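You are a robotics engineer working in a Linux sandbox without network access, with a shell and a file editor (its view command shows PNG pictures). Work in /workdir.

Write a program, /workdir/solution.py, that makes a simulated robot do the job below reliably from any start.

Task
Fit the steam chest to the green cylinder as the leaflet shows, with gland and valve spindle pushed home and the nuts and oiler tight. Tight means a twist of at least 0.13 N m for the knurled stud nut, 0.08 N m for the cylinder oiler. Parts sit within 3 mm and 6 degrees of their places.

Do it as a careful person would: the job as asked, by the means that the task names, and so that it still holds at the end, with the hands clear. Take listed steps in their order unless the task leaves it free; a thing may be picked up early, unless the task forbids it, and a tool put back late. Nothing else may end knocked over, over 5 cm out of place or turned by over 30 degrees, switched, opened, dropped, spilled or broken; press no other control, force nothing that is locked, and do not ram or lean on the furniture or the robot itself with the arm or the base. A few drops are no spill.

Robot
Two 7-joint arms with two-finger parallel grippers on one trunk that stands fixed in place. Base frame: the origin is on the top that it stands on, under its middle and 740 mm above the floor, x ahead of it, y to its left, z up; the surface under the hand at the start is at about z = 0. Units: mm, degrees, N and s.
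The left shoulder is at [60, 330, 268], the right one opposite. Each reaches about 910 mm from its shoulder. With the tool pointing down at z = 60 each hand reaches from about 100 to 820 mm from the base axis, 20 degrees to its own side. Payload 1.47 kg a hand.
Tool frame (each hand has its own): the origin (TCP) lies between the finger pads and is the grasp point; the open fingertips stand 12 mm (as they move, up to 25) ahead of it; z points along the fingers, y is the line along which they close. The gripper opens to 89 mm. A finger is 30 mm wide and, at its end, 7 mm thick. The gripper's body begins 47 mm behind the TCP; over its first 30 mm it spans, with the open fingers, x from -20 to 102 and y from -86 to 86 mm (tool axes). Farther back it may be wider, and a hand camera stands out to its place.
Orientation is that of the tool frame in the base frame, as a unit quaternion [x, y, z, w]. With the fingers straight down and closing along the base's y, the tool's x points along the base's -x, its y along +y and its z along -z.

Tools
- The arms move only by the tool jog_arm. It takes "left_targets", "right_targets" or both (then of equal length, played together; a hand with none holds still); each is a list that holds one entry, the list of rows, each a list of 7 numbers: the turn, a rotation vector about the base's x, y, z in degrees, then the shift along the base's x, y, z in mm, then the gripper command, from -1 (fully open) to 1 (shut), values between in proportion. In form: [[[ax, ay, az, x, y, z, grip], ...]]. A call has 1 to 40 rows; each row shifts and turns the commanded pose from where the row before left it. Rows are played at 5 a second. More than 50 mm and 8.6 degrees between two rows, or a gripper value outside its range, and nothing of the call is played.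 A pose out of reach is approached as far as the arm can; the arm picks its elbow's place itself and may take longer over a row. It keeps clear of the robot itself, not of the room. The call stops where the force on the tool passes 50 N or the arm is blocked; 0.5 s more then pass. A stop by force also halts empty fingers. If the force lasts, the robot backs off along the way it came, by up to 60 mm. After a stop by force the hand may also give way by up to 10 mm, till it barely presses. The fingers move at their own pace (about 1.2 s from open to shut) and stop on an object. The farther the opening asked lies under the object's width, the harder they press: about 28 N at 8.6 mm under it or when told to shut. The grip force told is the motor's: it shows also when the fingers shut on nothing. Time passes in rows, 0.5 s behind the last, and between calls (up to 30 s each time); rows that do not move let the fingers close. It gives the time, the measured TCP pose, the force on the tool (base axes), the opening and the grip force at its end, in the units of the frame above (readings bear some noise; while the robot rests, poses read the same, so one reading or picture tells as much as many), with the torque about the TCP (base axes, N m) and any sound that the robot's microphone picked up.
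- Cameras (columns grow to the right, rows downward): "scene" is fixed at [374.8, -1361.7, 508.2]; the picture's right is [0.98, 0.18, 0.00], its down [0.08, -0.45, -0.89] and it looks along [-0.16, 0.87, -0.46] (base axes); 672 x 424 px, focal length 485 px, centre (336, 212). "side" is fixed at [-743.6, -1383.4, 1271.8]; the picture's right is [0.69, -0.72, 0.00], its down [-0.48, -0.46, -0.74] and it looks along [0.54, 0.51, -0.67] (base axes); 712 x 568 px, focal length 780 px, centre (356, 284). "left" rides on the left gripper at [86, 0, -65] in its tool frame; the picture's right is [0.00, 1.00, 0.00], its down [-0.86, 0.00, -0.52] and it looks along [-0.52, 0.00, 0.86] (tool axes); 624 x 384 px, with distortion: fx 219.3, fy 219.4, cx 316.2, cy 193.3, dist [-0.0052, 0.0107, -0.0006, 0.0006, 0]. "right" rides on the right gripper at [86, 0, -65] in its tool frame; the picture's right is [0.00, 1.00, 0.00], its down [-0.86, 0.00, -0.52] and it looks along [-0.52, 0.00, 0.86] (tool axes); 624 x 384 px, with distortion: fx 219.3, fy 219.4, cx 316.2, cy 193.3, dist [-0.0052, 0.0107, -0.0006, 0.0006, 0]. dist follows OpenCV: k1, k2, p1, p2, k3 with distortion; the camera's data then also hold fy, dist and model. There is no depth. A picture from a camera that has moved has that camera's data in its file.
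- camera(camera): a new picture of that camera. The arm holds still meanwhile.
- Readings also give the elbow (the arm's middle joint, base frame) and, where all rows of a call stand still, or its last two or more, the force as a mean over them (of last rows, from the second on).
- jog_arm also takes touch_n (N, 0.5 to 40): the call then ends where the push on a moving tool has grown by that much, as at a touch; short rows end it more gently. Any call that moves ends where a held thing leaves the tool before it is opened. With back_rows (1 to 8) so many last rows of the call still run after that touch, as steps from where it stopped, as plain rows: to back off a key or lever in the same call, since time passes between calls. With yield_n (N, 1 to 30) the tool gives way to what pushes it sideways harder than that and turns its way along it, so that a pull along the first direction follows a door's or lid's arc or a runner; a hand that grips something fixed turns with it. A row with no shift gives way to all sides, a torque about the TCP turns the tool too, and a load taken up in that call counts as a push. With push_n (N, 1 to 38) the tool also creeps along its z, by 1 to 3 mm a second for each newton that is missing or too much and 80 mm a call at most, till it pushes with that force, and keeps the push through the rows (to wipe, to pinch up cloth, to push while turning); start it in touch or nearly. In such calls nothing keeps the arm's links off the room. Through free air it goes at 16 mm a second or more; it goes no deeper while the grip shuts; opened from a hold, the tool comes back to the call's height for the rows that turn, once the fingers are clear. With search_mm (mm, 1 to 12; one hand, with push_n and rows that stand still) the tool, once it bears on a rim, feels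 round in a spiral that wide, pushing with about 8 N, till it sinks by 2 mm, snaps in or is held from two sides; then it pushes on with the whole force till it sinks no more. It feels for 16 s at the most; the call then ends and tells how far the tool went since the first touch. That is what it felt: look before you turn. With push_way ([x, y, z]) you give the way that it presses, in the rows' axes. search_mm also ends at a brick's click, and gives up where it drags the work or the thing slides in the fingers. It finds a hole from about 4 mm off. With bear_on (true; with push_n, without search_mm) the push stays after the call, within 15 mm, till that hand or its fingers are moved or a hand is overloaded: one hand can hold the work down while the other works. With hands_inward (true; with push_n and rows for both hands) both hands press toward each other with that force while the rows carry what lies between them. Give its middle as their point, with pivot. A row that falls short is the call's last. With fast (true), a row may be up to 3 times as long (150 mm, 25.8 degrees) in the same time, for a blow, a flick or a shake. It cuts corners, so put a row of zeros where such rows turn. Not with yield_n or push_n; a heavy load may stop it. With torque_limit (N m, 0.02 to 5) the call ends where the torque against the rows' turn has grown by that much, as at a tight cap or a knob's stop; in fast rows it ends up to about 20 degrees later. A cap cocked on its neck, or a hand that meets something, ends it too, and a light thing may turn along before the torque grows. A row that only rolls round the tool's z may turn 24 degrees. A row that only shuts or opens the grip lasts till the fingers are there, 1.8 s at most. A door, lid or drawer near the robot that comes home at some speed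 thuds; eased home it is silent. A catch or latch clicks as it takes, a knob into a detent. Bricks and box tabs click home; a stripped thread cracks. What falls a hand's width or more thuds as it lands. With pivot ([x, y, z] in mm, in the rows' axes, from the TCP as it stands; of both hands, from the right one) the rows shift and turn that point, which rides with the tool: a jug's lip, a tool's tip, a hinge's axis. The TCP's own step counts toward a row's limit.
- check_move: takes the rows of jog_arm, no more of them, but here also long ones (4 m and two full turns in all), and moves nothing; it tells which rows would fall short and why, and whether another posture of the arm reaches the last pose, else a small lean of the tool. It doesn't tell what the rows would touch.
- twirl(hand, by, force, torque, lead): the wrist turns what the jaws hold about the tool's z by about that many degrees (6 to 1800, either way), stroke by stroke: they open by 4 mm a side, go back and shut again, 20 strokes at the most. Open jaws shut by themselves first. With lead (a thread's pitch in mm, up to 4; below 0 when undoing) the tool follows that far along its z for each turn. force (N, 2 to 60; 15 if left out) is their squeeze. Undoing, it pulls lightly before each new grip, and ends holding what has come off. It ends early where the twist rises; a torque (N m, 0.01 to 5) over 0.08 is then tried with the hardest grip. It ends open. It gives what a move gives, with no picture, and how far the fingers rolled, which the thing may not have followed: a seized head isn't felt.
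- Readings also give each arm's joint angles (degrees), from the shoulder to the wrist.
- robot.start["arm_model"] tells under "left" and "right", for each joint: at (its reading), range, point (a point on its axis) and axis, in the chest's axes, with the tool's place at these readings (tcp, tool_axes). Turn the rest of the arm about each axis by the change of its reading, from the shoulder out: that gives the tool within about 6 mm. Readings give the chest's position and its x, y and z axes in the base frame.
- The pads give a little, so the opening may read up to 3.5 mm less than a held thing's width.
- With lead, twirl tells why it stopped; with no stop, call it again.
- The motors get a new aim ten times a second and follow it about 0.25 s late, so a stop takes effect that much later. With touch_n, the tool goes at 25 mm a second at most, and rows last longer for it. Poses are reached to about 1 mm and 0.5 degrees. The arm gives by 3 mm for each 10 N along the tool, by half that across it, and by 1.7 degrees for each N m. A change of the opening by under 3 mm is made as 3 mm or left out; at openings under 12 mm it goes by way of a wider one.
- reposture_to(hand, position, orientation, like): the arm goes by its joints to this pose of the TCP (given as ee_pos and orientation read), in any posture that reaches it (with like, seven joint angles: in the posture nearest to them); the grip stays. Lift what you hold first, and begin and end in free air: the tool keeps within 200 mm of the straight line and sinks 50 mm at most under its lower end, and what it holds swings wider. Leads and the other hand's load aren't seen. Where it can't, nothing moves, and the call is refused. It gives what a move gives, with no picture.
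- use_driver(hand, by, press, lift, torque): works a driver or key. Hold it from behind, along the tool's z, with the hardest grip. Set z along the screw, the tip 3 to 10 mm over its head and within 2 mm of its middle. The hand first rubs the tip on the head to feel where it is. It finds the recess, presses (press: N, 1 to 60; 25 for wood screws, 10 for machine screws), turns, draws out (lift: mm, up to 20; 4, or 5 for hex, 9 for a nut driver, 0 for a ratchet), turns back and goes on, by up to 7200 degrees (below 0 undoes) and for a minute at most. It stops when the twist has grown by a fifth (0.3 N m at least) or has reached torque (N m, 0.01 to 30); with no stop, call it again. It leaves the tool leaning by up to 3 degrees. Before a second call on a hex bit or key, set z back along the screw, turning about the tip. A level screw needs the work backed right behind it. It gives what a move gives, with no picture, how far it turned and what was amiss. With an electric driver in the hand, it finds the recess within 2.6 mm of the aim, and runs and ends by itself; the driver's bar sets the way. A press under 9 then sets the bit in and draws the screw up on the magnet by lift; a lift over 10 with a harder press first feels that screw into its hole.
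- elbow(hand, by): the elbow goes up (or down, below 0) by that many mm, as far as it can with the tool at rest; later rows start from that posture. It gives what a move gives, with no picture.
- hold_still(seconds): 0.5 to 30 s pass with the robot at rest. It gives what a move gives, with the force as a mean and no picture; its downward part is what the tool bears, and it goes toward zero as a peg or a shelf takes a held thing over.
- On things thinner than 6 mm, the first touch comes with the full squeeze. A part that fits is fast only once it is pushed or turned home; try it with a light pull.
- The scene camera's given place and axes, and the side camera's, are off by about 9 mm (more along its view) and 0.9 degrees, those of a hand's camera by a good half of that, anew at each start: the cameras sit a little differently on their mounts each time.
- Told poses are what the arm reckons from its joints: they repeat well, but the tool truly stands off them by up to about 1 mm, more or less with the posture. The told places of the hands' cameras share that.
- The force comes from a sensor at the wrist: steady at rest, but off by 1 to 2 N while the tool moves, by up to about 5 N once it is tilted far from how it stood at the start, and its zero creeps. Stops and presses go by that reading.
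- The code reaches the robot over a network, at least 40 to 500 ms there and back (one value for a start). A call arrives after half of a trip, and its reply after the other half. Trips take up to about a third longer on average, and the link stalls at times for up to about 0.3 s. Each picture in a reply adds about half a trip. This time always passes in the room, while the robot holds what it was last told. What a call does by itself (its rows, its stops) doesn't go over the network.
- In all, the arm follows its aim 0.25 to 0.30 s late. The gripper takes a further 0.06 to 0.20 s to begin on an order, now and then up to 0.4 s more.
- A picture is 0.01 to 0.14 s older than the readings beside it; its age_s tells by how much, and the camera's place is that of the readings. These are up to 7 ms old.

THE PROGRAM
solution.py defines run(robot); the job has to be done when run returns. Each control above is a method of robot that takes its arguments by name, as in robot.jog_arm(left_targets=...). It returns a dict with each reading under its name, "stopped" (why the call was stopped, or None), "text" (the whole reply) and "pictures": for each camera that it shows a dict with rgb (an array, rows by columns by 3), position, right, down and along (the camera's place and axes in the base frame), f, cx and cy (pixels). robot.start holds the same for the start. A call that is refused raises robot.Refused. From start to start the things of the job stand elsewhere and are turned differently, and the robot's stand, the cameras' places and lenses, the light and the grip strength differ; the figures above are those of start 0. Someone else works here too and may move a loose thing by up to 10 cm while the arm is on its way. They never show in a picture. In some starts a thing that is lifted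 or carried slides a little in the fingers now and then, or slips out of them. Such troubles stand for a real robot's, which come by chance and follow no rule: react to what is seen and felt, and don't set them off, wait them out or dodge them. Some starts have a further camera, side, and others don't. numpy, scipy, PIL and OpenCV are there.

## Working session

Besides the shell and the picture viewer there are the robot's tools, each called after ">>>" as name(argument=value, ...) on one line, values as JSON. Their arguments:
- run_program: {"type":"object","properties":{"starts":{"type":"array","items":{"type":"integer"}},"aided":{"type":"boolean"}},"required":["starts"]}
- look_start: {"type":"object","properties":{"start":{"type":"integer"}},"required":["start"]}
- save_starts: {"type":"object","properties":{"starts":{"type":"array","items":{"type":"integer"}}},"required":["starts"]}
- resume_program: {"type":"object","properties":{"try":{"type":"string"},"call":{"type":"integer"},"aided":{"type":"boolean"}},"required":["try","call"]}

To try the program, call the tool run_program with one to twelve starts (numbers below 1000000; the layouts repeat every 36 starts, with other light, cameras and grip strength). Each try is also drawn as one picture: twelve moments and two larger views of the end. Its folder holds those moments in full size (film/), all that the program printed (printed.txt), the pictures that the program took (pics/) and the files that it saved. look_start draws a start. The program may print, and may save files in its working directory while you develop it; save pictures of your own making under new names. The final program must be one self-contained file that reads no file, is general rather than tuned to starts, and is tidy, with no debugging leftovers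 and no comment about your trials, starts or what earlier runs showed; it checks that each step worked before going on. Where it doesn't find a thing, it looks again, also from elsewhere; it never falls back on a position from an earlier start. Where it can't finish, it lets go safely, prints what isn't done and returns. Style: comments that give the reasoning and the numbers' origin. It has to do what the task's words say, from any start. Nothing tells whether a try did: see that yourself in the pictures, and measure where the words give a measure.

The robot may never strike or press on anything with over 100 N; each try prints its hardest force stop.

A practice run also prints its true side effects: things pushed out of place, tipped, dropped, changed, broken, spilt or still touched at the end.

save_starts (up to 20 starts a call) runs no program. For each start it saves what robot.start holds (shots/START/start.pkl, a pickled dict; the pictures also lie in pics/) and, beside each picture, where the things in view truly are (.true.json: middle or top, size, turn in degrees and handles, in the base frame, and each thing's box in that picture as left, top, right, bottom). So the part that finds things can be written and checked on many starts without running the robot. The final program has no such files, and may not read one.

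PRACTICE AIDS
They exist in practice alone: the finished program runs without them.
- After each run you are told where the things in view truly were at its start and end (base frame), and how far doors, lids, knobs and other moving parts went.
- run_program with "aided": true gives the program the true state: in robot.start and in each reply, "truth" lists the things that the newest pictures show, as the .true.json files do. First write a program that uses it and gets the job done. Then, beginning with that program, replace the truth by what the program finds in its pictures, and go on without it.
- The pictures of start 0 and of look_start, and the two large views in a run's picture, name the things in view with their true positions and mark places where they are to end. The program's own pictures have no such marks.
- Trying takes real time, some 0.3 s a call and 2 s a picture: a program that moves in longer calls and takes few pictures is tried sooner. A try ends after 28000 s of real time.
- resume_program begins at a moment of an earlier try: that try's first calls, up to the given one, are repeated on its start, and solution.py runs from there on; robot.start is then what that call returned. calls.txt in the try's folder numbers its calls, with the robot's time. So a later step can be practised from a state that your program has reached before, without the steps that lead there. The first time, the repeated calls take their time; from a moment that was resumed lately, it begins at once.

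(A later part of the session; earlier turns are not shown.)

```bash
cd /workdir; cat src/a_shapes.py src/d_motion.py
```

```text
"""Fit the steam chest to the green cylinder, as the leaflet shows.

Leaflet order: gasket, slide valve, chest (bore on the piston rod's side), gland, valve
spindle, second gasket, cover, four nuts, oiler.

Everything is found with the two hand cameras. Colour proposes where a part lies; its edges,
matched to a model of the part, give its pose. Units are mm, degrees, N and N m.
"""
import collections
import functools
import heapq
import itertools

import cv2
import numpy as np
from scipy.ndimage import map_coordinates
from scipy.spatial import ConvexHull
from scipy.spatial.transform import Rotation

# ------------------------------------------------------------------------------------------
# Poses, as 4 x 4 matrices
# ------------------------------------------------------------------------------------------
X, Y, Z = np.eye(3)
ORIGIN = np.zeros(3)
inv = np.linalg.inv
norm = np.linalg.norm


def rigid(rotation, xyz):
    m = np.eye(4)
    m[:3, :3], m[:3, 3] = rotation, xyz
    return m


def turn(degrees):
    """The rotation matrix of a rotation vector."""
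    return cv2.Rodrigues(np.radians(np.asarray(degrees, float)))[0]


def pose(xyz=(0, 0, 0), yaw=0, pitch=0, roll=0):
    return rigid(turn(yaw * Z) @ turn(pitch * Y) @ turn(roll * X), xyz)


def apply(m, points):
    return np.asarray(points, float) @ m[:3, :3].T + m[:3, 3]


def moved(m, shift=(0, 0, 0), degrees=(0, 0, 0)):
    """A pose shifted, and turned about its own origin, both in the base's axes."""
    return rigid(turn(degrees) @ m[:3, :3], m[:3, 3] + shift)


def difference(a, b):
    """The shift and the rotation vector that take pose a to pose b."""
    rotation = Rotation.from_matrix(b[:3, :3] @ a[:3, :3].T)
    return b[:3, 3] - a[:3, 3], rotation.as_rotvec(degrees=True)


def angle_between(a, b):
    return np.degrees(np.arccos(np.clip(a @ b / (norm(a) * norm(b)), -1, 1)))


def heading(vector):
    return np.degrees(np.arctan2(vector[1], vector[0]))


def wrap(degrees):
    return (degrees + 180) % 360 - 180


def unit(vectors):
    return vectors / np.maximum(norm(vectors, axis=-1, keepdims=True), 1e-9)


# ------------------------------------------------------------------------------------------
# Shapes
# ------------------------------------------------------------------------------------------
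COLOURS = [None, "green", "steel", "brass", "copper", "bronze", "wood"]
DIRECTIONS = Rotation.random(200, random_state=0).apply(Z)


class Shape:
    """A thing's geometry: convex solids (what it fills, hides and looks like, listed from
    the bottom up), sharp edges, and turned surfaces, whose outline depends on the viewer."""

    def __init__(self):
        self.solids = []                # (colour, corners, bounding planes)
        self.edges = np.zeros((0, 6))   # a point on an edge, and the edge's direction there
        self.turned = np.zeros((0, 8))  # a point on an axis, the axis, the radius, its slope
        self.underside = self.edges     # edges that only count when seen from below the top
        self.thickness = 0              # of a thin plate, whose edges have it on their left

    def solid(self, colour, corners):
        corners = np.array(corners, float)
        planes = np.unique(ConvexHull(corners).equations.round(5), axis=0)
        self.solids.append((colour, corners, planes))

    def box(self, colour, xs, ys, zs):
        self.solid(colour, list(itertools.product(xs, ys, zs)))

    def frame(self, colour, outer, inner, zs):
        """A plate with a window; outer and inner are half lengths and half widths."""
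        for s in (-1, 1):
            self.box(colour, (-outer[0], outer[0]), (s * inner[1], s * outer[1]), zs)
            self.box(colour, (s * inner[0], s * outer[0]), (-inner[1], inner[1]), zs)

    @staticmethod
    def spokes(axis, count):
        a = 2 * np.pi * np.arange(count)[:, None] / count
        return np.cos(a) * Y + np.sin(a) * np.cross(axis, Y)

    def lathe(self, colour, origin, axis, profile, sides=12, outlined=True):
        """A turned solid about x or z; the profile lists (place along the axis, radius)."""
        for (s0, r0), (s1, r1) in zip(profile, profile[1:]):
            self.solid(colour, np.vstack([origin + s * axis + r * self.spokes(axis, sides)
                                          for s, r in ((s0, r0), (s1, r1))]))
            if outlined:
                rows = [[*(origin + (s0 + (s1 - s0) * t) * axis), *axis, r0 + (r1 - r0) * t,
                         (r1 - r0) / (s1 - s0)] for t in self.stations(s1 - s0, 2.5)]
                self.turned = np.vstack([self.turned, rows])

    @staticmethod
    def stations(length, spacing):
        count = max(1, int(abs(length) / spacing))
        return (np.arange(count) + 0.5) / count

    def line(self, a, b, spacing=2.5):
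        a, b = np.array(a, float), np.array(b, float)
        rows = [[*(a + (b - a) * t), *unit(b - a)] for t in self.stations(norm(b - a), spacing)]
        self.edges = np.vstack([self.edges, rows])

    def rectangle(self, centre, a, b, corner=1.0, spacing=4, sense=1):
        """A level outline of half sizes a and b, less its rounded corners. A hole's outline
        runs the other way round."""
        for out, way, length in ((a * X, Y, b), (b * Y, -X, a), (-a * X, -Y, b), (-b * Y, X, a)):
            half = sense * (length - corner) * way
            self.line(centre + out - half, centre + out + half, spacing)

    def circle(self, centre, axis, radius, count=12):
        out = self.spokes(axis, count)
        self.edges = np.vstack([self.edges, np.c_[centre + radius * out, np.cross(axis, out)]])

    def repeat_edges_underneath(self):
        self.underside = self.edges * (1, 1, 0, 1, 1, 1)

    def corners(self):
        return np.vstack([corners for _, corners, _ in self.solids])

    def spans(self):
        """Each solid's rows in corners."""
        ends = np.cumsum([0] + [len(corners) for _, corners, _ in self.solids])
        return [slice(a, b) for a, b in zip(ends, ends[1:])]

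    def middle(self):
        return (self.corners.min(0) + self.corners.max(0)) / 2

    def radius(self):
        return norm(self.corners - self.middle, axis=1).max()

    def skin(self):
        """Points along the solids' edges and diagonals, 4 mm apart (more on long ones)."""
        points = [self.corners]
        for _, corners, _ in self.solids:
            pairs = {pair for face in ConvexHull(corners).simplices
                     for pair in itertools.combinations(sorted(face), 2)}
            for a, b in (corners[list(pair)] for pair in pairs):
                t = self.stations(norm(b - a), max(4, norm(b - a) / 12))
                points.append(a + (b - a) * t[:, None])
        return np.unique(np.vstack(points).round(1), axis=0)

    def surface(self):
        """Points scattered evenly over the outside: their places, normals and colours' numbers,
        and for each of the DIRECTIONS, which of them show from there."""
        rng = np.random.default_rng(0)
        hulls = [(COLOURS.index(colour) + 1, ConvexHull(c)) for colour, c, _ in self.solids]
        numbers, faces, normals = map(np.array, zip(*(
            (number, hull.points[face], plane[:3]) for number, hull in hulls
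            for face, plane in zip(hull.simplices, hull.equations))))
        areas = norm(np.cross(faces[:, 1] - faces[:, 0], faces[:, 2] - faces[:, 0]), axis=1)
        chosen = np.searchsorted(np.cumsum(areas), self.stations(400, 1) * areas.sum())
        points = np.einsum("nc,ncx->nx", rng.dirichlet((1, 1, 1), len(chosen)), faces[chosen])
        shown = np.array([~self.hides(self.middle + 250 * way, points + 0.3 * normals[chosen], 0)
                          for way in DIRECTIONS])
        outside = shown.any(0)
        return points[outside], normals[chosen][outside], numbers[chosen][outside], shown[:, outside]

    def outline(self, eye):
        """Points and directions of all edges, hidden or not, for a viewer at eye."""
        centre, axis = self.turned[:, :3], self.turned[:, 3:6]
        radius, slope = self.turned[:, 6:7], self.turned[:, 7:]
        along = ((eye - centre) * axis).sum(1, keepdims=True)
        across = eye - centre - along * axis
        # The line of sight grazes a cone where the cosine from the viewer's side is this.
        cosine = (radius + slope * along) / np.maximum(norm(across, axis=1, keepdims=True), 1e-6)
        grazed = np.abs(cosine[:, 0]) < 0.95
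        sine = np.sqrt(np.maximum(1 - cosine ** 2, 0))
        rows = [self.edges.copy()]
        if self.thickness:
            # Where a thin wall faces the viewer, the plate ends at its lower edge.
            facing = ((eye - self.edges[:, :3]) * np.cross(self.edges[:, 3:], Z)).sum(1) > 0
            rows[0][facing, 2] -= self.thickness
        if eye[2] < self.edges[:, 2].max():
            rows.append(self.underside)
        for s in (-1, 1):
            out = cosine * unit(across) + s * sine * np.cross(axis, unit(across))
            rows.append(np.c_[centre + radius * out, unit(axis + slope * out)][grazed])
        rows = np.vstack(rows)
        return rows[:, :3], rows[:, 3:]

    def hides(self, eye, points, grow):
        """Which points lie behind the shape, seen from eye, with the shape grown by grow."""
        hidden = np.zeros(len(points), bool)
        for _, _, planes in self.solids:
            outside = planes[:, :3] @ eye + planes[:, 3] - grow
            rate = (points - eye) @ planes[:, :3].T
            rate[np.abs(rate) < 1e-9] = 1e-9
            crossing = -outside / rate
            enters = np.where(rate < 0, crossing, 0).max(1)
            leaves = np.where(rate > 0, crossing, 1).min(1)
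            hidden |= np.maximum(enters, 0) < np.minimum(leaves, 1)
        return hidden


# The sizes below were measured in close pictures of the parts (where polished round ones look
# up to 1 mm thinner than they are). Each part's x is the way that the piston rod points once
# it is fitted, and its z is then up.
STUDS = [np.array([x, y, 0.0]) for x, y in ((40, 21.5), (-40, -21.5), (40, -21.5), (-40, 21.5))]
STUD_TOP = 130
SHOULDER = 113          # where a stud's thread ends, and a plate can hang
PLATE = (48, 29)        # half length and half width of the gaskets, the chest and the cover


def cylinder_shape():
    s = Shape()
    s.box("green", (-60, 60), (-50, 50), (0, 8))
    s.lathe("green", 45 * Z, X, [(-52, 32), (52, 32)], outlined=False)
    for end in (-1, 1):
        s.lathe(None, 45 * Z, X, [(52 * end, 30), (57 * end, 30)], outlined=False)
    s.lathe("brass", 45 * Z, X, [(57, 8), (69, 8)], outlined=False)
    s.lathe("steel", 45 * Z, X, [(69, 4), (100, 4)])
    s.box("green", (-49, 49), (-30, 30), (45, 77))
    s.box("steel", (-49, 49), (-30, 30), (77, 78))
    s.rectangle((0, 0, 78), 49, 30, corner=4)
    for x, half in ((-11, 1.55), (0, 3.2), (11, 1.55)):      # the steam ports
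        s.rectangle((x, 0, 78), half, 10, spacing=3)
    for stud in STUDS:
        s.lathe(None, stud, Z, [(78, 2.45), (STUD_TOP - 2, 2.5)], sides=8)
        s.circle(stud + STUD_TOP * Z, Z, 1.5)
    return s


def plate_edges(s, z):
    s.rectangle((0, 0, z), *PLATE, corner=5)
    for stud in STUDS:
        s.circle(stud + z * Z, -Z, 3.2, 12)


def gasket_shape():
    s = Shape()
    s.frame("copper", PLATE, (32, 15), (0, 2))
    plate_edges(s, 2)
    s.rectangle((0, 0, 2), 32.1, 15.15, sense=-1)
    s.thickness = 2
    return s


def valve_shape():
    s = Shape()
    s.box("bronze", (-15, 15), (-14, 14), (0, 11))
    for side in (-1, 1):
        s.box("bronze", (-15, 15), (4 * side, 14 * side), (11, 22))
        s.line((-13, 14 * side, 22), (13, 14 * side, 22))
        s.line((-11, 4 * side, 22), (11, 4 * side, 22))
        s.line((15 * side, -13, 0), (15 * side, 13, 0))
        s.line((-13, 14 * side, 0), (13, 14 * side, 0))
        for end in (-15, 15):
            s.line((end, 7 * side, 22), (end, 13 * side, 22), 2)
            s.line((end, 14 * side, 2), (end, 14 * side, 20), 4)
    return s


def chest_shape():
    s = Shape()
    s.frame("green", PLATE, (32, 15), (0, 25))
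    s.frame("steel", PLATE, (32, 15), (25, 26))
    plate_edges(s, 26)
    s.rectangle((0, 0, 26), 32, 15)
    s.repeat_edges_underneath()
    return s


def gland_shape():
    """The origin is on the axis, at the shoulder between the spigot and the hexagon."""
    s = Shape()
    s.lathe("brass", ORIGIN, X, [(-12, 4.6), (-10, 5.6), (0, 5.6)])
    s.lathe("brass", ORIGIN, X, [(0, 11.5), (13.4, 11.5)], sides=6, outlined=False)
    corners = 11.5 * s.spokes(X, 6)
    for a, b in zip(corners, np.roll(corners, 1, 0)):
        s.line(a + X, a + 12.4 * X)
        s.line(a, b)
        s.line(a + 13.4 * X, b + 13.4 * X)
    s.circle(-12 * X, X, 4.6)
    s.circle(13.4 * X, X, 3.3)
    return s


def spindle_shape():
    """The origin is on the axis, where the rod meets the head."""
    s = Shape()
    s.lathe("steel", ORIGIN, X, [(-103, 0.6), (-97, 2.8), (0, 2.8)], sides=8)
    head = [(0, 5.9), (1.4, 7.4), (23.6, 7.4), (25, 5.9)]
    s.lathe("steel", ORIGIN, X, head[:3])
    s.lathe(None, ORIGIN, X, head[2:])          # the end face mirrors the room
    for x, radius in head:
        s.circle(x * X, X, radius, 20)
    s.circle(-103 * X, X, 0.6, 8)
    return s


def cover_shape():
    s = Shape()
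    s.box("green", (-PLATE[0], PLATE[0]), (-PLATE[1], PLATE[1]), (0, 8))
    s.lathe("green", ORIGIN, Z, [(8, 10), (16, 10)], outlined=False)
    s.lathe("brass", ORIGIN, Z, [(16, 3), (25, 3)], sides=8)
    plate_edges(s, 8)
    s.repeat_edges_underneath()
    return s


def nut_shape():
    s = Shape()
    s.lathe("brass", ORIGIN, Z, [(0, 8.8), (12, 8.8)], sides=16)
    s.circle(12 * Z, Z, 8.8, 32)
    s.circle(12 * Z, Z, 2.4, 12)
    s.repeat_edges_underneath()
    return s


def oiler_shape():
    """The origin is at the end of the stem, which screws on to the cover's nipple."""
    s = Shape()
    s.lathe("brass", ORIGIN, Z, [(0, 6), (9.7, 6), (13.8, 11.8), (27, 11.8)])
    s.lathe("brass", ORIGIN, Z, [(27, 13), (31, 13), (34, 4)])
    s.lathe("brass", ORIGIN, Z, [(34, 2.75), (38, 2.75)], sides=8)
    for z, radius, count in ((0, 6, 16), (13.8, 11.8, 24), (31, 13, 24), (38, 2.75, 8)):
        s.circle(z * Z, Z, radius, count)
    return s


def rack_shape():
    """One gasket's half of the wooden rack, in that gasket's frame."""
    s = Shape()
    s.box("wood", (-38, 38), (-48, 48), (-20, -12))
    for side in (-1, 1):
        s.box("wood", (21 * side, 31 * side), (-48, 48), (-12, 0))
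    return s


def rest_shape():
    """The wooden rest, in the frame of the spindle that lies on it."""
    s = Shape()
    s.box("wood", (-93, 7), (-17.5, 17.5), (-25, -15))
    for x in (-78.5, -7.5):
        s.box("wood", (x - 3, x + 3), (-9, 9), (-15, 2))
    return s


SHAPES = {"cylinder": cylinder_shape(), "gasket": gasket_shape(), "valve": valve_shape(),
< truncated lines 375-480 >
...:
        return norm(points[..., None, :2] - self.columns, axis=-1).min(-1)

    def nearness(self, points):
        """A cost for points near the robot itself. check_move keeps the hand 66 to 82 mm from a
        column's axis, by direction. The mast has a round foot, and a plate that juts out."""
        x, y, z = np.moveaxis(points, -1, 0)
        mast = (z < 115) & ((np.hypot(x, y) < 53) | (z > 75) & (x < 83) & (np.abs(y) < 32))
        gap = self.column_gap(points).min(-1)
        return np.where(mast.any(-1) | (gap < 62), np.inf, np.maximum(0, 88 - gap) ** 2 / 4)


class Arm:
    CRUISE = 200        # an empty hand's height: 25 mm of finger and 15 to spare over the oiler

    def __init__(self, robot, side):
        self.robot, self.side, self.reply = robot, side, robot.start
        model = robot.start["arm_model"][side]
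        self.shoulder = np.add(robot.start["chest position"], model["point"][0])
        self.roll_sign = np.sign(np.dot(model["axis"][6], model["tool_axes"][2]))
        self.told_mount = inv(self.tool) @ camera_pose(robot.start["pictures"][side])
        self.mount_error, self.calibrated = np.eye(4), False
        self.mat_colour = np.array([-0.25, 0, 4.4])     # as View.colours last measured it
        self.aim, self.landings = self.tool, 1      # the pose that the motors were last told
        self.opening = FULL_OPENING
        self.holding = self.in_hand = None          # a Thing, and its pose in the tool frame
        self.held_width = self.taken_from = None    # as it was taken: the opening, and its pose
        self.way_out = None                         # from a seat: the pose to withdraw to
        self.parked = False

    @property
    def tool(self):
        rotation = Rotation.from_quat(self.reply[self.side + "_orientation"]).as_matrix()
        return rigid(rotation, self.reply[self.side + "_ee_pos"])

    @property
    def width(self):
        return self.reply[self.side + "_width"]

    @property
    def force(self):
        return np.array(self.reply[self.side + "_force"], float)

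    @property
    def wrench(self):
        """The force and the torque on the tool."""
        return np.array([self.force, self.reply[self.side + "_wrist_torque"]], float)

    @property
    def roll(self):
        """The last joint's angle, counted about the tool's z."""
        return self.roll_sign * self.reply[self.side + "_joint angles"][6]

    def look(self):
        return View(self.robot.camera(camera=self.side)["pictures"][self.side], self)

    def rows(self, start, poses, step, angle):
        grip = float(np.clip(1 - 2 * self.opening / FULL_OPENING, -1, 1))
        rows = []
        for a, b in zip([start] + poses, poses):
            shift, degrees = difference(a, b)
            count = max(1, int(np.ceil(max(norm(shift) / step, norm(degrees) / angle) - 1e-6)))
            rows += [[*map(float, np.r_[degrees, shift] / count), grip]] * count
        return rows

    def take_reply(self, reply, touching):
        """Keep track of the commanded pose. The joints move in steps, so single readings
        scatter by 0.3 mm about it; in free air their running mean tells it better."""
        self.reply, self.parked = reply, False
        shift, degrees = difference(self.aim, self.tool)
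        fell_short = not touching and (norm(shift) > 4 or norm(degrees) > 2)
        if reply["stopped"] or fell_short:
            self.aim, self.landings = self.tool, 0
        elif not touching:
            self.landings = min(self.landings + 1, 5)
            self.aim = moved(self.aim, shift / self.landings, degrees / self.landings)
        if self.holding:
            self.holding.pose = self.tool @ self.in_hand
            if "left the tool" in (reply["stopped"] or "") or self.width < self.held_width - 6:
                part, self.holding = self.holding, None
                part.lost = True
                raise Setback(f"the {part.kind} slipped out of the fingers")
        if "passed its limit" in (reply["stopped"] or ""):
            raise Setback("the hand met something")
        if "leant on" in reply["text"] and not touching:
            raise FellShort("the arm met something")
        if fell_short and not reply["stopped"]:
            raise FellShort("the arm fell short of its aim")

    def move(self, *poses, step=40, angle=8, touching=False, **options):
        """Go through the poses in straight lines. Returns why the call ended early, or None."""
        rows = self.rows(self.aim, list(poses), step, angle)
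        for first in range(0, len(rows), 40):
            for row in rows[first:first + 40]:
                self.aim = moved(self.aim, row[3:6], row[:3])
            reply = self.robot.jog_arm(**{self.side + "_targets": [rows[first:first + 40]]},
                                       **options)
            self.take_reply(reply, touching)
            if reply["stopped"]:
                return reply["stopped"]
        return None

    def shift(self, by, **options):
        return self.move(moved(self.aim, by), **options)

    def true_up(self, goal):
        """The arm stops up to 1 mm off its aim; take that out, as far as the readings show it."""
        for _ in range(3):
            shift = (goal - self.tool)[:3, 3] * (1, 1, 0)
            if norm(shift) > 0.35:
                self.shift(np.clip(0.8 * shift, -1, 1), touching=True)

    def press(self, poses, newtons, way, **options):
        """Go through poses while the robot's force control keeps up a push along a way."""
        stopped = self.move(*poses, push_n=newtons, push_way=[float(c) for c in way],
                            touching=True, **options)
        self.aim = moved(self.aim, ((self.tool - self.aim)[:3, 3] @ way) * way)
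        return stopped

    def wiggle(self, way, radius):
        """Push a part lightly along a way while it circles three times, out and back in, and
        rocks a little, so that it passes over the place where it drops in."""
        a = unit(np.cross(way, Y if abs(way[2]) > 0.5 else Z))
        b, phases = np.cross(way, a), np.linspace(0, np.pi, 25)[1:]
        self.press([moved(self.aim, radius * abs(np.sin(t)) ** 0.7
                          * (np.cos(6 * t) * a + np.sin(6 * t) * b), 0.4 * np.sin(10 * t) * way)
                    for t in phases], 3, way)

    def relax(self, zero, way, turning=True):
        """Follow what has pushed the tool across a way, or twisted it, since the wrench read
        zero. The arm gives by 1.5 to 3 mm for 10 N, and by 1.7 degrees for each N m."""
        force, torque = self.wrench - zero
        force, torque = force - (force @ way) * way, (torque @ way) * way * turning
        if norm(force) > 1 or norm(torque) > 0.08:
            self.move(moved(self.aim, np.clip(0.2 * force, -2, 2), 1.7 * torque), touching=True)

    def grip(self, opening):
        self.opening = float(np.clip(opening, 0, FULL_OPENING))
        self.move(self.aim, touching=True)

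    def twirl(self, degrees, twist, pitch):
        """Screw down what is between the fingers. Returns after how many degrees it took the
        twist; infinite if it never did."""
        self.holding = None
        self.take_reply(self.robot.twirl(hand=self.side, by=degrees, force=20, torque=twist,
                                         lead=pitch), touching=True)
        self.aim, self.opening = self.tool, self.width
        took_twist = "rose to the torque" in (self.reply["stopped"] or "")
        return self.reply["fingers rolled"] if took_twist else np.inf

    def can_follow(self, poses):
        """Ask the robot whether the arm reaches all of these poses, one after the other."""
        for step in (60, 120, 240):     # check_move takes long rows, but no more than 40
            kept = [self.aim]
            for here, following in zip(poses, poses[1:]):
                (shift, degrees), onward = difference(kept[-1], here), difference(here, following)
                corner = min(norm(shift), norm(onward[0])) > 3 and \
                    angle_between(shift, onward[0]) > 50
                if corner or norm(shift) + 2 * norm(degrees) > step:
                    kept.append(here)
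            if len(kept) <= 40:
                rows = self.rows(self.aim, kept[1:] + poses[-1:], 1e4, 180)
                try:
                    reply = self.robot.check_move(**{self.side + "_targets": [rows]})
                except self.robot.Refused:
                    return False
                return "fall short" not in reply["text"]
        return False

    def usual_roll(self, tool):
        """About where the last joint stands at a pose, with the elbow up."""
        return wrap(heading(tool[:3, 3] - self.shoulder) + 180 - attitude(tool)[0])

    def out_in_the_open(self, place):
        """A place moved ahead until the hand can turn freely there: 260 mm from the arm's
        own column, 200 mm from the other arm's and from the mast at the origin."""
        place = np.array(place, float)
        x, y = self.shoulder[:2]
        for column_x, column_y, radius in ((x, y, 260), (x, -y, 200), (0, 0, 200)):
            if abs(place[1] - column_y) < radius:
                place[0] = max(place[0], column_x + np.sqrt(radius ** 2
                                                            - (place[1] - column_y) ** 2))
        return place

    def routes(self, start, roll, goal, ground, body, cruise=0):
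        """Ways from start to goal, one for each way round that the wrist may have: each is a
        list of poses and the wrist's roll at its end. The hand leaves the columns before it
        turns, and keeps its body (points in the tool frame) 15 mm clear of the ground."""
        a, b = (np.r_[m[:3, 3], attitude(m)] for m in (start, goal))
        usual = roll + wrap(self.usual_roll(start) - roll)
        swing = wrap(heading(b[:3] - self.shoulder) - heading(a[:3] - self.shoulder))
        final = self.usual_roll(goal)
        finals = [f for f in (final, final - 360 * np.sign(final)) if abs(f) < 215]
        for final in sorted(finals, key=lambda f: abs(f - usual) * (abs(f) < 185) + 9 * abs(f)
                            * (abs(f) >= 185)):
            b[3] = a[3] + swing - (final - usual)
            turning = abs(b[3] - a[3]) > 30
            stops, open_legs = [a, b], []
            if turning or norm(b[:2] - a[:2]) > 110:
                leave, enter = self.out_in_the_open(a), self.out_in_the_open(b)
                upright = [g * (1, 1, 1, 1, 0, 0) if turning and abs(g[4]) > 20 else g
                           for g in (leave, enter)]
                stops, open_legs = [a, leave, *upright, enter, b], [1, 2, 3]
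            places, in_the_open = [a], [False]
            for leg, (p, q) in enumerate(zip(stops, stops[1:])):
                count = int(np.ceil(max(norm((q - p)[:2]) / 36, norm((q - p)[3:]) / 7.6)))
                for t in np.arange(1, count + 1) / max(count, 1):
                    place = p + (q - p) * t
                    places.append(self.out_in_the_open(place) if leg in open_legs else place)
                    in_the_open.append(leg in open_legs)
            places = np.array(places)
            places[:, 2] = self.heights(places, np.array(in_the_open), a[2], b[2], ground, body,
                                        cruise)
            poses = [tool_pose(p[:3], *p[3:]) for p in places]
            yield poses[int(places[0, 2] < a[2] + 1):] + [goal] * int(
                places[-1, 2] > b[2] + 0.01 or len(places) == 1), final

    @staticmethod
    def heights(places, in_the_open, first, last, ground, body, cruise):
        """The tool's height along a way. The arm cuts corners by some 30 mm, so it rises that
        much ahead of a high thing, and it does not dip between two of them."""
        run = np.r_[0, np.cumsum(norm(np.diff(places[:, :2], axis=0), axis=1))]
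        needed = np.array([15 - ground.room(apply(tool_pose(p[:3] * (1, 1, 0), *p[3:]), body), 15)
                           for p in places])
        apart = np.abs(run[:, None] - run)
        z = (needed - 1.5 * np.maximum(apart - 36, 0)).max(1)
        z[[0, -1]] = needed[[0, -1]]
        climb = np.minimum(first + 1.5 * run, last + 1.5 * (run[-1] - run))
        z = np.maximum(z, np.where(in_the_open, np.minimum(climb, cruise), 0))
        z = np.maximum(z, np.maximum(first - 1.2 * run, last - 1.2 * (run[-1] - run)))
        return np.minimum(np.maximum.accumulate(z), np.maximum.accumulate(z[::-1])[::-1])

    def body(self, load=None):
        """Points on the hand, and on a load (a Thing in the tool frame)."""
        points = hand_shape(round(self.opening)).skin
        if load is None and self.holding:
            load = self.holding.at(self.in_hand)
        return points if load is None else np.vstack([points, apply(load.pose, load.shape.skin)])

    def travel(self, goal, ground, then=()):
        """Go to a pose over whatever lies between; False if the arm can't, or can't go on to
        the poses in then. A load is carried low, so that it can't fall far."""
        cruise = 0 if self.holding else self.CRUISE
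        for poses, _ in self.routes(self.aim, self.roll, goal, ground, self.body(), cruise):
            if self.can_follow(poses + list(then)):
                way = [self.aim] + poses
                try:
                    stopped = self.move(*poses, step=49, angle=8.5)
                except FellShort:
                    # It keeps farther from the robot than the check foresaw: back out again.
                    reached = np.argmin([norm(np.r_[difference(self.tool, at)]) for at in way])
                    self.move(*way[reached::-1][:5], touching=True)
                    self.aim = self.tool
                    return False
                if stopped:
                    raise Setback(stopped)
                return True
        return False

    def strain(self, tool):
        """How awkward a pose is likely to be for this arm; infinite if it is out of reach."""
        return self.strain_at(apply(tool, -WRIST * Z)) + 0.6 * max(0, abs(self.usual_roll(tool)) - 140)

    def strain_at(self, wrist):
        """The same for a place of the last joint. That reaches 724 mm from the shoulder, and
        check_move lets it come no nearer than some 190 mm to either column's axis."""
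        wrist = wrist - self.shoulder
        radius = norm(wrist[:2])
        stretch = np.hypot(radius - 76, wrist[2]) + 76
        # The forearm also has to pass the mast, and the other arm's column with its bulky joints.
        mast, other = (norm(foot - np.clip(foot @ wrist[:2] / radius ** 2, 0, 1) * wrist[:2])
                       for foot in ((-50, 0) - self.shoulder[:2], -2 * self.shoulder[:2] * (0, 1)))
        if stretch > 730 or min(radius, other) < 180 or mast < 80:
            return np.inf
        return (0.6 * max(0, 250 - radius) + 0.3 * max(0, stretch - 620) + 0.02 * radius
                + 0.8 * max(0, 160 - mast) + 0.6 * max(0, 260 - other))
```

```bash
cd /workdir; cat src/e_plan.py
```

```text
# ------------------------------------------------------------------------------------------
# Choosing a grip
# ------------------------------------------------------------------------------------------
def patch(xs=(0,), ys=(0,), zs=(0,)):
    return np.array(list(itertools.product(xs, ys, zs)), float)


# A hold is a closing direction and a width, and the points where the pads may bear (all in the
# part's frame). The pad has to reach some way beyond such a point for it to count, and may stand
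# up to slide mm off their middle. It has to bear along the least length. The less handy holds
# have a cost.
Hold = collections.namedtuple("Hold", "across width points reach slide cost least",
                              defaults=(24, 0, 5))

# A gasket that lies flat leaves no room below its edges, and level fingertips ride over them.
# Leaning fingers catch it with their lowest corners, which are set down beside its middle.
PINCH = Hold(Y, 58, patch(), 0, cost=60)
HOLDS = {
    "gasket": [Hold(Y, 58, patch(xs=range(-42, 43, 2)), 2.5), PINCH,
               *(Hold(Y, 14, patch(xs=range(-28, 29, 2), ys=[y]), 2.5, 8, 25) for y in (-22, 22))],
    "valve": [Hold(Y, 28, patch(xs=range(-14, 15, 2), zs=range(7, 22, 2)), 1),
              Hold(X, 30, patch(ys=range(-13, 14, 2), zs=range(7, 22, 2)), 1, cost=1)],
    "chest": [Hold(Y, 58, patch(range(-42, 43, 3), zs=range(9, 26, 3)), 1),
              *(Hold(Y, 14, patch(range(-27, 28, 3), [y], range(9, 26, 3)), 1, 8, 25)
                for y in (-22, 22)),
              *(Hold(Z, 26, patch(range(-30, 31, 3), y + np.arange(-6, 7, 3), [13]), 1, cost=25)
                for y in (-22, 22))],
    "gland": [*(Hold(across, 23, patch(xs=range(1, 14)), 4) for across in Shape.spokes(X, 6)[:3]),
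              Hold(X, 25.4, patch([0.7], range(-3, 4), range(-3, 4)), 2, cost=25)],
    "spindle": [Hold(across, 15, patch(xs=range(1, 24)), 4) for across in Shape.spokes(X, 18)[:9]],
    "cover": [Hold(Y, 58, patch(xs=range(-42, 43, 2), zs=(3, 4.5, 6)), 1)],
    "nut": [Hold(across, 17.6, patch(zs=range(3, 12)), 1, least=3.5)
            for across in Shape.spokes(Z, 12)[:6]],
    "oiler": [*(Hold(across, 25.6, patch(zs=range(17, 31)), 3) for across in Shape.spokes(Z, 24)[:12]),
              Hold(Z, 38, patch(range(-3, 4), range(-3, 4), [19]), 2, cost=25)],
}
LEANS = (0, 10, -10, 20, -20, 25, 30, -30, 36, -43, -55)

# The grip is the tool's pose in the part's frame. The part has to be let go lift above its
# goal if the fingers would otherwise touch down first.
Plan = collections.namedtuple("Plan", "arm hold grip opening goal lift")


def above(tool, distance=55):
    """A pose to come down from, sliding along the pads. From 55 mm, the camera sees the part
    ahead of the fingers. Under the mast's plate, the hand has to come the way that it points."""
    across, by_the_mast = tool[:3, 1], norm(tool[:2, 3]) < 120
    return moved(tool, distance * (-tool[:3, 2] if by_the_mast else unit(Z - across[2] * across)))


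@functools.lru_cache(maxsize=None)
def finger_points(*openings):
    """The leading edges of the fingers, at each of some openings."""
    rim = [(x, y, 0) for x in (-15, -7.5, 0, 7.5, 15) for y in (0, 7)]
    rim += [(x, 14, -8) for x in (-12, 0, 12)]
    rim += [(x, y, z) for x in (-15, 15) for y in (0, 7) for z in (-6, -12, -20, -30)]
    return np.array([(x, side * (opening / 2 + y), tip_reach(opening) + z)
                     for opening in openings for side in (-1, 1) for x, y, z in rim])


def pad_places(hold, frame, centred):
    """Ways to shift the tool from a frame so that the pads bear well, and what each costs."""
    if hold is PINCH:
        return np.array([(15 * np.sign(frame[2, 0]), 0, -tip_reach(hold.width))]), np.zeros(1)
    points, slide = apply(inv(frame), hold.points)[:, ::2], 0 if centred else hold.slide
    slides, depths = (a.ravel() for a in np.meshgrid(np.arange(-slide, slide + 1, 2.0),
                                                    np.arange(-8, 18, 1.0)))
    bears = (np.abs(points[:, 0] - slides[:, None]) <= 15 - hold.reach / 2) \
        & (points[:, 1] <= depths[:, None] - hold.reach + 0.01)
    share = bears / np.maximum(bears.sum(1, keepdims=True), 1)
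    middle = share @ points
    # What keeps a part from swinging between the pads is the length along which they bear.
    length = np.sqrt(12 * np.maximum((share @ points ** 2 - middle ** 2).sum(1), 1e-6))
    # The farther they reach past it, the more surely they have it.
    spare = depths - points[:, 1].min()
    cost = (150 / length + 12 * (1 - bears.sum(1) / max(bears.sum(1).max(), 1)) + 0.1 * depths
            + 0.3 * np.abs(middle[:, 0] - slides) + 0.5 * np.abs(middle[:, 0])
            + np.maximum(0, 14 - spare))
    good = length > hold.least
    return np.c_[slides, 0 * slides, depths - tip_reach(hold.width)][good], cost[good]


def ways_to_take(thing, hold, frame, ground, screwed):
    """Where the pads can go so that the hand is clear of what is around a part: rows of a cost,
    an opening and a shift from the frame."""
    shifts, grip_cost = pad_places(hold, frame, screwed)
    start, rows = thing.pose @ frame, [np.zeros((0, 5))]
    for gap, extra in [(4, 0)] if hold is PINCH else [(7, 0), (4, 10)]:
        widths = hold.width + gap * np.arange(3)
        fingers = apply(start, finger_points(*widths) + shifts[:, None])
        cost = grip_cost + extra + ground.nearness(fingers)
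        clear = (ground.room(fingers, 0.5 * gap) >= (-0.8 if hold is PINCH else 1.5)) & (cost < np.inf)
        # The rest of the hand only needs a rough check: one for every 6 mm along the pads.
        for band in np.unique(shifts[clear, 0] // 6):
            these = clear & (shifts[:, 0] // 6 == band)
            body = body_cost(start @ pose(shifts[these][cost[these].argmin()]), widths[2], ground)
            if body < np.inf:
                rows.append(np.c_[cost + body, np.full(len(cost), widths[2]), shifts][these])
    return np.vstack(rows)


def body_cost(tool, opening, ground):
    """Infinite unless the hand behind the fingertips is clear, also as it comes down."""
    skin = hand_shape(round(opening)).skin
    if ground.room(apply(tool, skin[skin[:, 2] < -25]), 5) < 5:
        return np.inf
    return max(ground.nearness(apply(at, skin[skin[:, 2] > -200])) for at in (tool, above(tool)))


def complete_plan(arm, thing, hold, frame, goal, ways, ground):
    """Of the ways to take a part, the best one that is also clear at the goal, with its cost."""
    ways = ways[np.argsort(ways[:, 0])[:200]]
    points = finger_points(hold.width, hold.width + 8) + ways[:, None, 2:]
    lift = np.maximum((-0.8 if hold is PINCH else 1.5)
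                      - ground.room(apply(goal @ frame, points), 2.5), 0)
    if thing.kind == "gasket":
        # It is gripped past its underside, so it has to fall the last bit along the studs.
        limit, cost = 12, 25 * ((lift > 0) & (goal[2, 3] + lift > SHOULDER - 1.5))
    else:
        limit, cost = 4 * (goal[2, 3] < 50), 20 * lift
    cost = np.where(lift > limit + 0.01, np.inf, ways[:, 0] + cost)
    best = cost.argmin()
    grip, opening = frame @ pose(ways[best, 2:]), ways[best, 1]
    if cost[best] == np.inf or body_cost(goal @ grip, opening, ground) == np.inf:
        return np.inf, None
    return cost[best], Plan(arm, hold, grip, opening, goal, lift[best])


def plans(arms, thing, goals, ground, screwed=False):
    """Ways to take a part and bring it to one of the goals, each a pose with a cost, without
    letting go in between; the best first. One to be screwed on is gripped along its axis."""
    queue = []
    for hold, side, lean in itertools.product(HOLDS[thing.kind], (-1, 1), LEANS):
        across = side * thing.pose[:3, :3] @ hold.across
        roll = 90 - angle_between(across, Z)
        start = pose(apply(thing.pose, hold.points.mean(0)), heading(across) - 90, roll=roll) \
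            @ tool_pose(ORIGIN, 0, lean)
        frame = inv(thing.pose) @ start
        if abs(roll) > 45 or screwed and frame[2, 2] > -0.999 \
                or hold is PINCH and not 14 < angle_between(frame[:3, 2], -Z) < 33:
            continue
        # Checking for room takes time, so it is put off until a plan's turn has come.
        ways = functools.cache(functools.partial(ways_to_take, thing, hold, frame, ground, screwed))
        # Leaning back from the spindle's head, the camera can see its tip.
        blind = thing.kind == "spindle" and (frame[0, 2] > -0.3 or frame[0, 0] < 0)
        for arm in arms:
            effort = 12 if arm.parked else min(10, 0.2 * norm(difference(arm.aim, start)[1]))
            effort += arm.strain(start) + 0.3 * abs(lean) + 0.5 * abs(roll) + 35 * blind + hold.cost
            effort += 150 * sum(other is arm and norm(difference(at, start)[1]) < 8
                                for other, at in thing.failed_grips)
            for goal, extra in goals if effort < np.inf else ():
                end = goal @ frame
                if abs(end[2, 1]) < 0.1 and end[2, 2] < -0.5:
                    cost = effort + extra + arm.strain(end) + 0.3 * angle_between(end[:3, 2], -Z)
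                    queue.append((cost, len(queue), None, (arm, thing, hold, frame, goal), ways))
    heapq.heapify(queue)
    while queue and queue[0][0] < np.inf:
        cost, number, plan, draft, ways = heapq.heappop(queue)
        if plan:
            yield plan
        elif len(ways()):
            extra, plan = complete_plan(*draft, ways(), ground)
            heapq.heappush(queue, (cost + extra, number, plan, None, None))
```

```bash
cd /workdir; sed -n 370,425p src/a_shapes.py; sed -n 1,60p src/d_motion.py
```

```text
        s.box("wood", (x - 3, x + 3), (-9, 9), (-15, 2))
    return s


SHAPES = {"cylinder": cylinder_shape(), "gasket": gasket_shape(), "valve": valve_shape(),
          "chest": chest_shape(), "gland": gland_shape(), "spindle": spindle_shape(),
          "cover": cover_shape(), "nut": nut_shape(), "oiler": oiler_shape(),
          "rack": rack_shape(), "rest": rest_shape()}

FULL_OPENING = 89


def tip_reach(opening):
    """How far the fingertips stand ahead of the TCP: they swing on 55 mm links, and are
    12 mm ahead when fully open and 25 mm at the most."""
    return np.sqrt(55 ** 2 - (opening / 2 - 9) ** 2) - 30


@functools.lru_cache(maxsize=None)
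def hand_shape(opening, whole=True):
    """The hand in its tool frame; unless whole, only what its own camera can see of it."""
    s = Shape()
    half, tip = opening / 2, tip_reach(opening)
    knuckle = (half + 55 - 0.14 * opening, -35 - 0.37 * opening)
    link = [(half, tip - 42), (half + 17, tip - 42), knuckle, (50, -95), (half / 2, -50)]
    for side in (-1, 1):
        s.box(None, (-15, 15), (side * half, side * (half + 7)), (tip - 42, tip))
        s.box(None, (-12, 12), (side * (half + 7), side * (half + 14)), (tip - 42, tip - 8))
        s.solid(None, [(x, side * y, z) for x in (-15, 15) for y, z in link])
    s.solid(None, [(side * x, y, z) for side in (-1, 1) for y in (-52, 52)
                   for x, z in ((21, -47), (30, -77), (40, -170))])
    if whole:
        s.box(None, (74, 108), (-24, 24), (-100, -60))      # the camera
        s.box(None, (-63, -35), (-20, 20), (-122, -82))     # a box opposite it
        s.lathe(None, ORIGIN, Z, [(-200, 50), (-170, 46)], sides=8, outlined=False)
        # The forearm ends 76 mm beside the tool's axis, on a side that the robot chooses.
        s.lathe(None, ORIGIN, Z, [(-295, 100), (-247, 125), (-200, 100)], outlined=False)
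    return s


class Thing:
    def __init__(self, kind, at, shape=None):
        self.kind, self.pose = kind, at
        self.shape = shape or SHAPES[kind]
        self.score = 0.0        # how well it matched the pictures in which it was found
        self.lost = False       # then the pose only tells where it was last known to be
        self.stand = None       # the wood on which it was laid out, until it is taken off
        self.failed_grips = []  # an arm and a tool pose each
        self.step = None        # once it is fitted: the step of the leaflet

    @property
    def centre(self):
        return apply(self.pose, self.shape.middle)

    def at(self, other_pose):
        return Thing(self.kind, other_pose, self.shape)


# ------------------------------------------------------------------------------------------
# Moving the arms
# ------------------------------------------------------------------------------------------
class Setback(Exception):
    """A step did not go as planned. It may be tried again."""


class FellShort(Setback):
    """The arm did not get where it was sent."""


DOWN = pose(pitch=180)
WRIST = 247             # how far the last joint lies behind the TCP


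def tool_pose(xyz, yaw, lean=0, roll=0):
    """Fingers down. At yaw 0 the camera is on the side of -x; a lean lowers the camera."""
    return pose(xyz, yaw, -lean, roll) @ DOWN


def attitude(tool):
    """Yaw, lean and roll, as tool_pose takes them."""
    m = tool @ DOWN
    return np.degrees([np.arctan2(m[1, 0], m[0, 0]), np.arcsin(np.clip(m[2, 0], -1, 1)),
                       np.arctan2(m[2, 1], m[2, 2])])


class Ground:
    """The height of all that stands on the bench, on a millimetre grid. The hands come from
    above, so this is all that is needed to keep them clear."""
    CORNER, SIZE = np.array([-300, -1300]), np.array([1200, 2600])
    RING = np.array([(0, 0)] + [(np.cos(a), np.sin(a)) for a in np.arange(8) * np.pi / 4])

    def __init__(self, things, heights=None, columns=()):
        self.z, self.columns = np.zeros(self.SIZE, np.float32), np.array(columns)
        solids = [apply(t.pose, corners) for t in things for _, corners, _ in t.shape.solids]
        for corners in sorted(solids, key=lambda c: c[:, 2].max()):
            cells = ((corners[:, :2] - self.CORNER)[:, ::-1] * 16).astype(np.int32)
            cv2.fillConvexPoly(self.z, cv2.convexHull(cells), corners[:, 2].max(), shift=4)
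        if heights is not None:
            np.maximum(self.z, heights, out=self.z)

    def height(self, points, margin=0):
        """The greatest height within margin of each point."""
        cells = points[..., None, :2] + margin * self.RING - self.CORNER + 0.5
        i, j = np.moveaxis(np.clip(cells, 0, self.SIZE - 1).astype(int), -1, 0)
        return self.z[i, j].max(-1)

    def room(self, points, margin):
        """How far the points may sink, if they keep margin away from things sideways."""
        return (points[..., 2] - self.height(points, margin)).min(-1)

    def column_gap(self, points):
        return norm(points[..., None, :2] - self.columns, axis=-1).min(-1)

    def nearness(self, points):
        """A cost for points near the robot itself. check_move keeps the hand 66 to 82 mm from a
        column's axis, by direction. The mast has a round foot, and a plate that juts out."""
```

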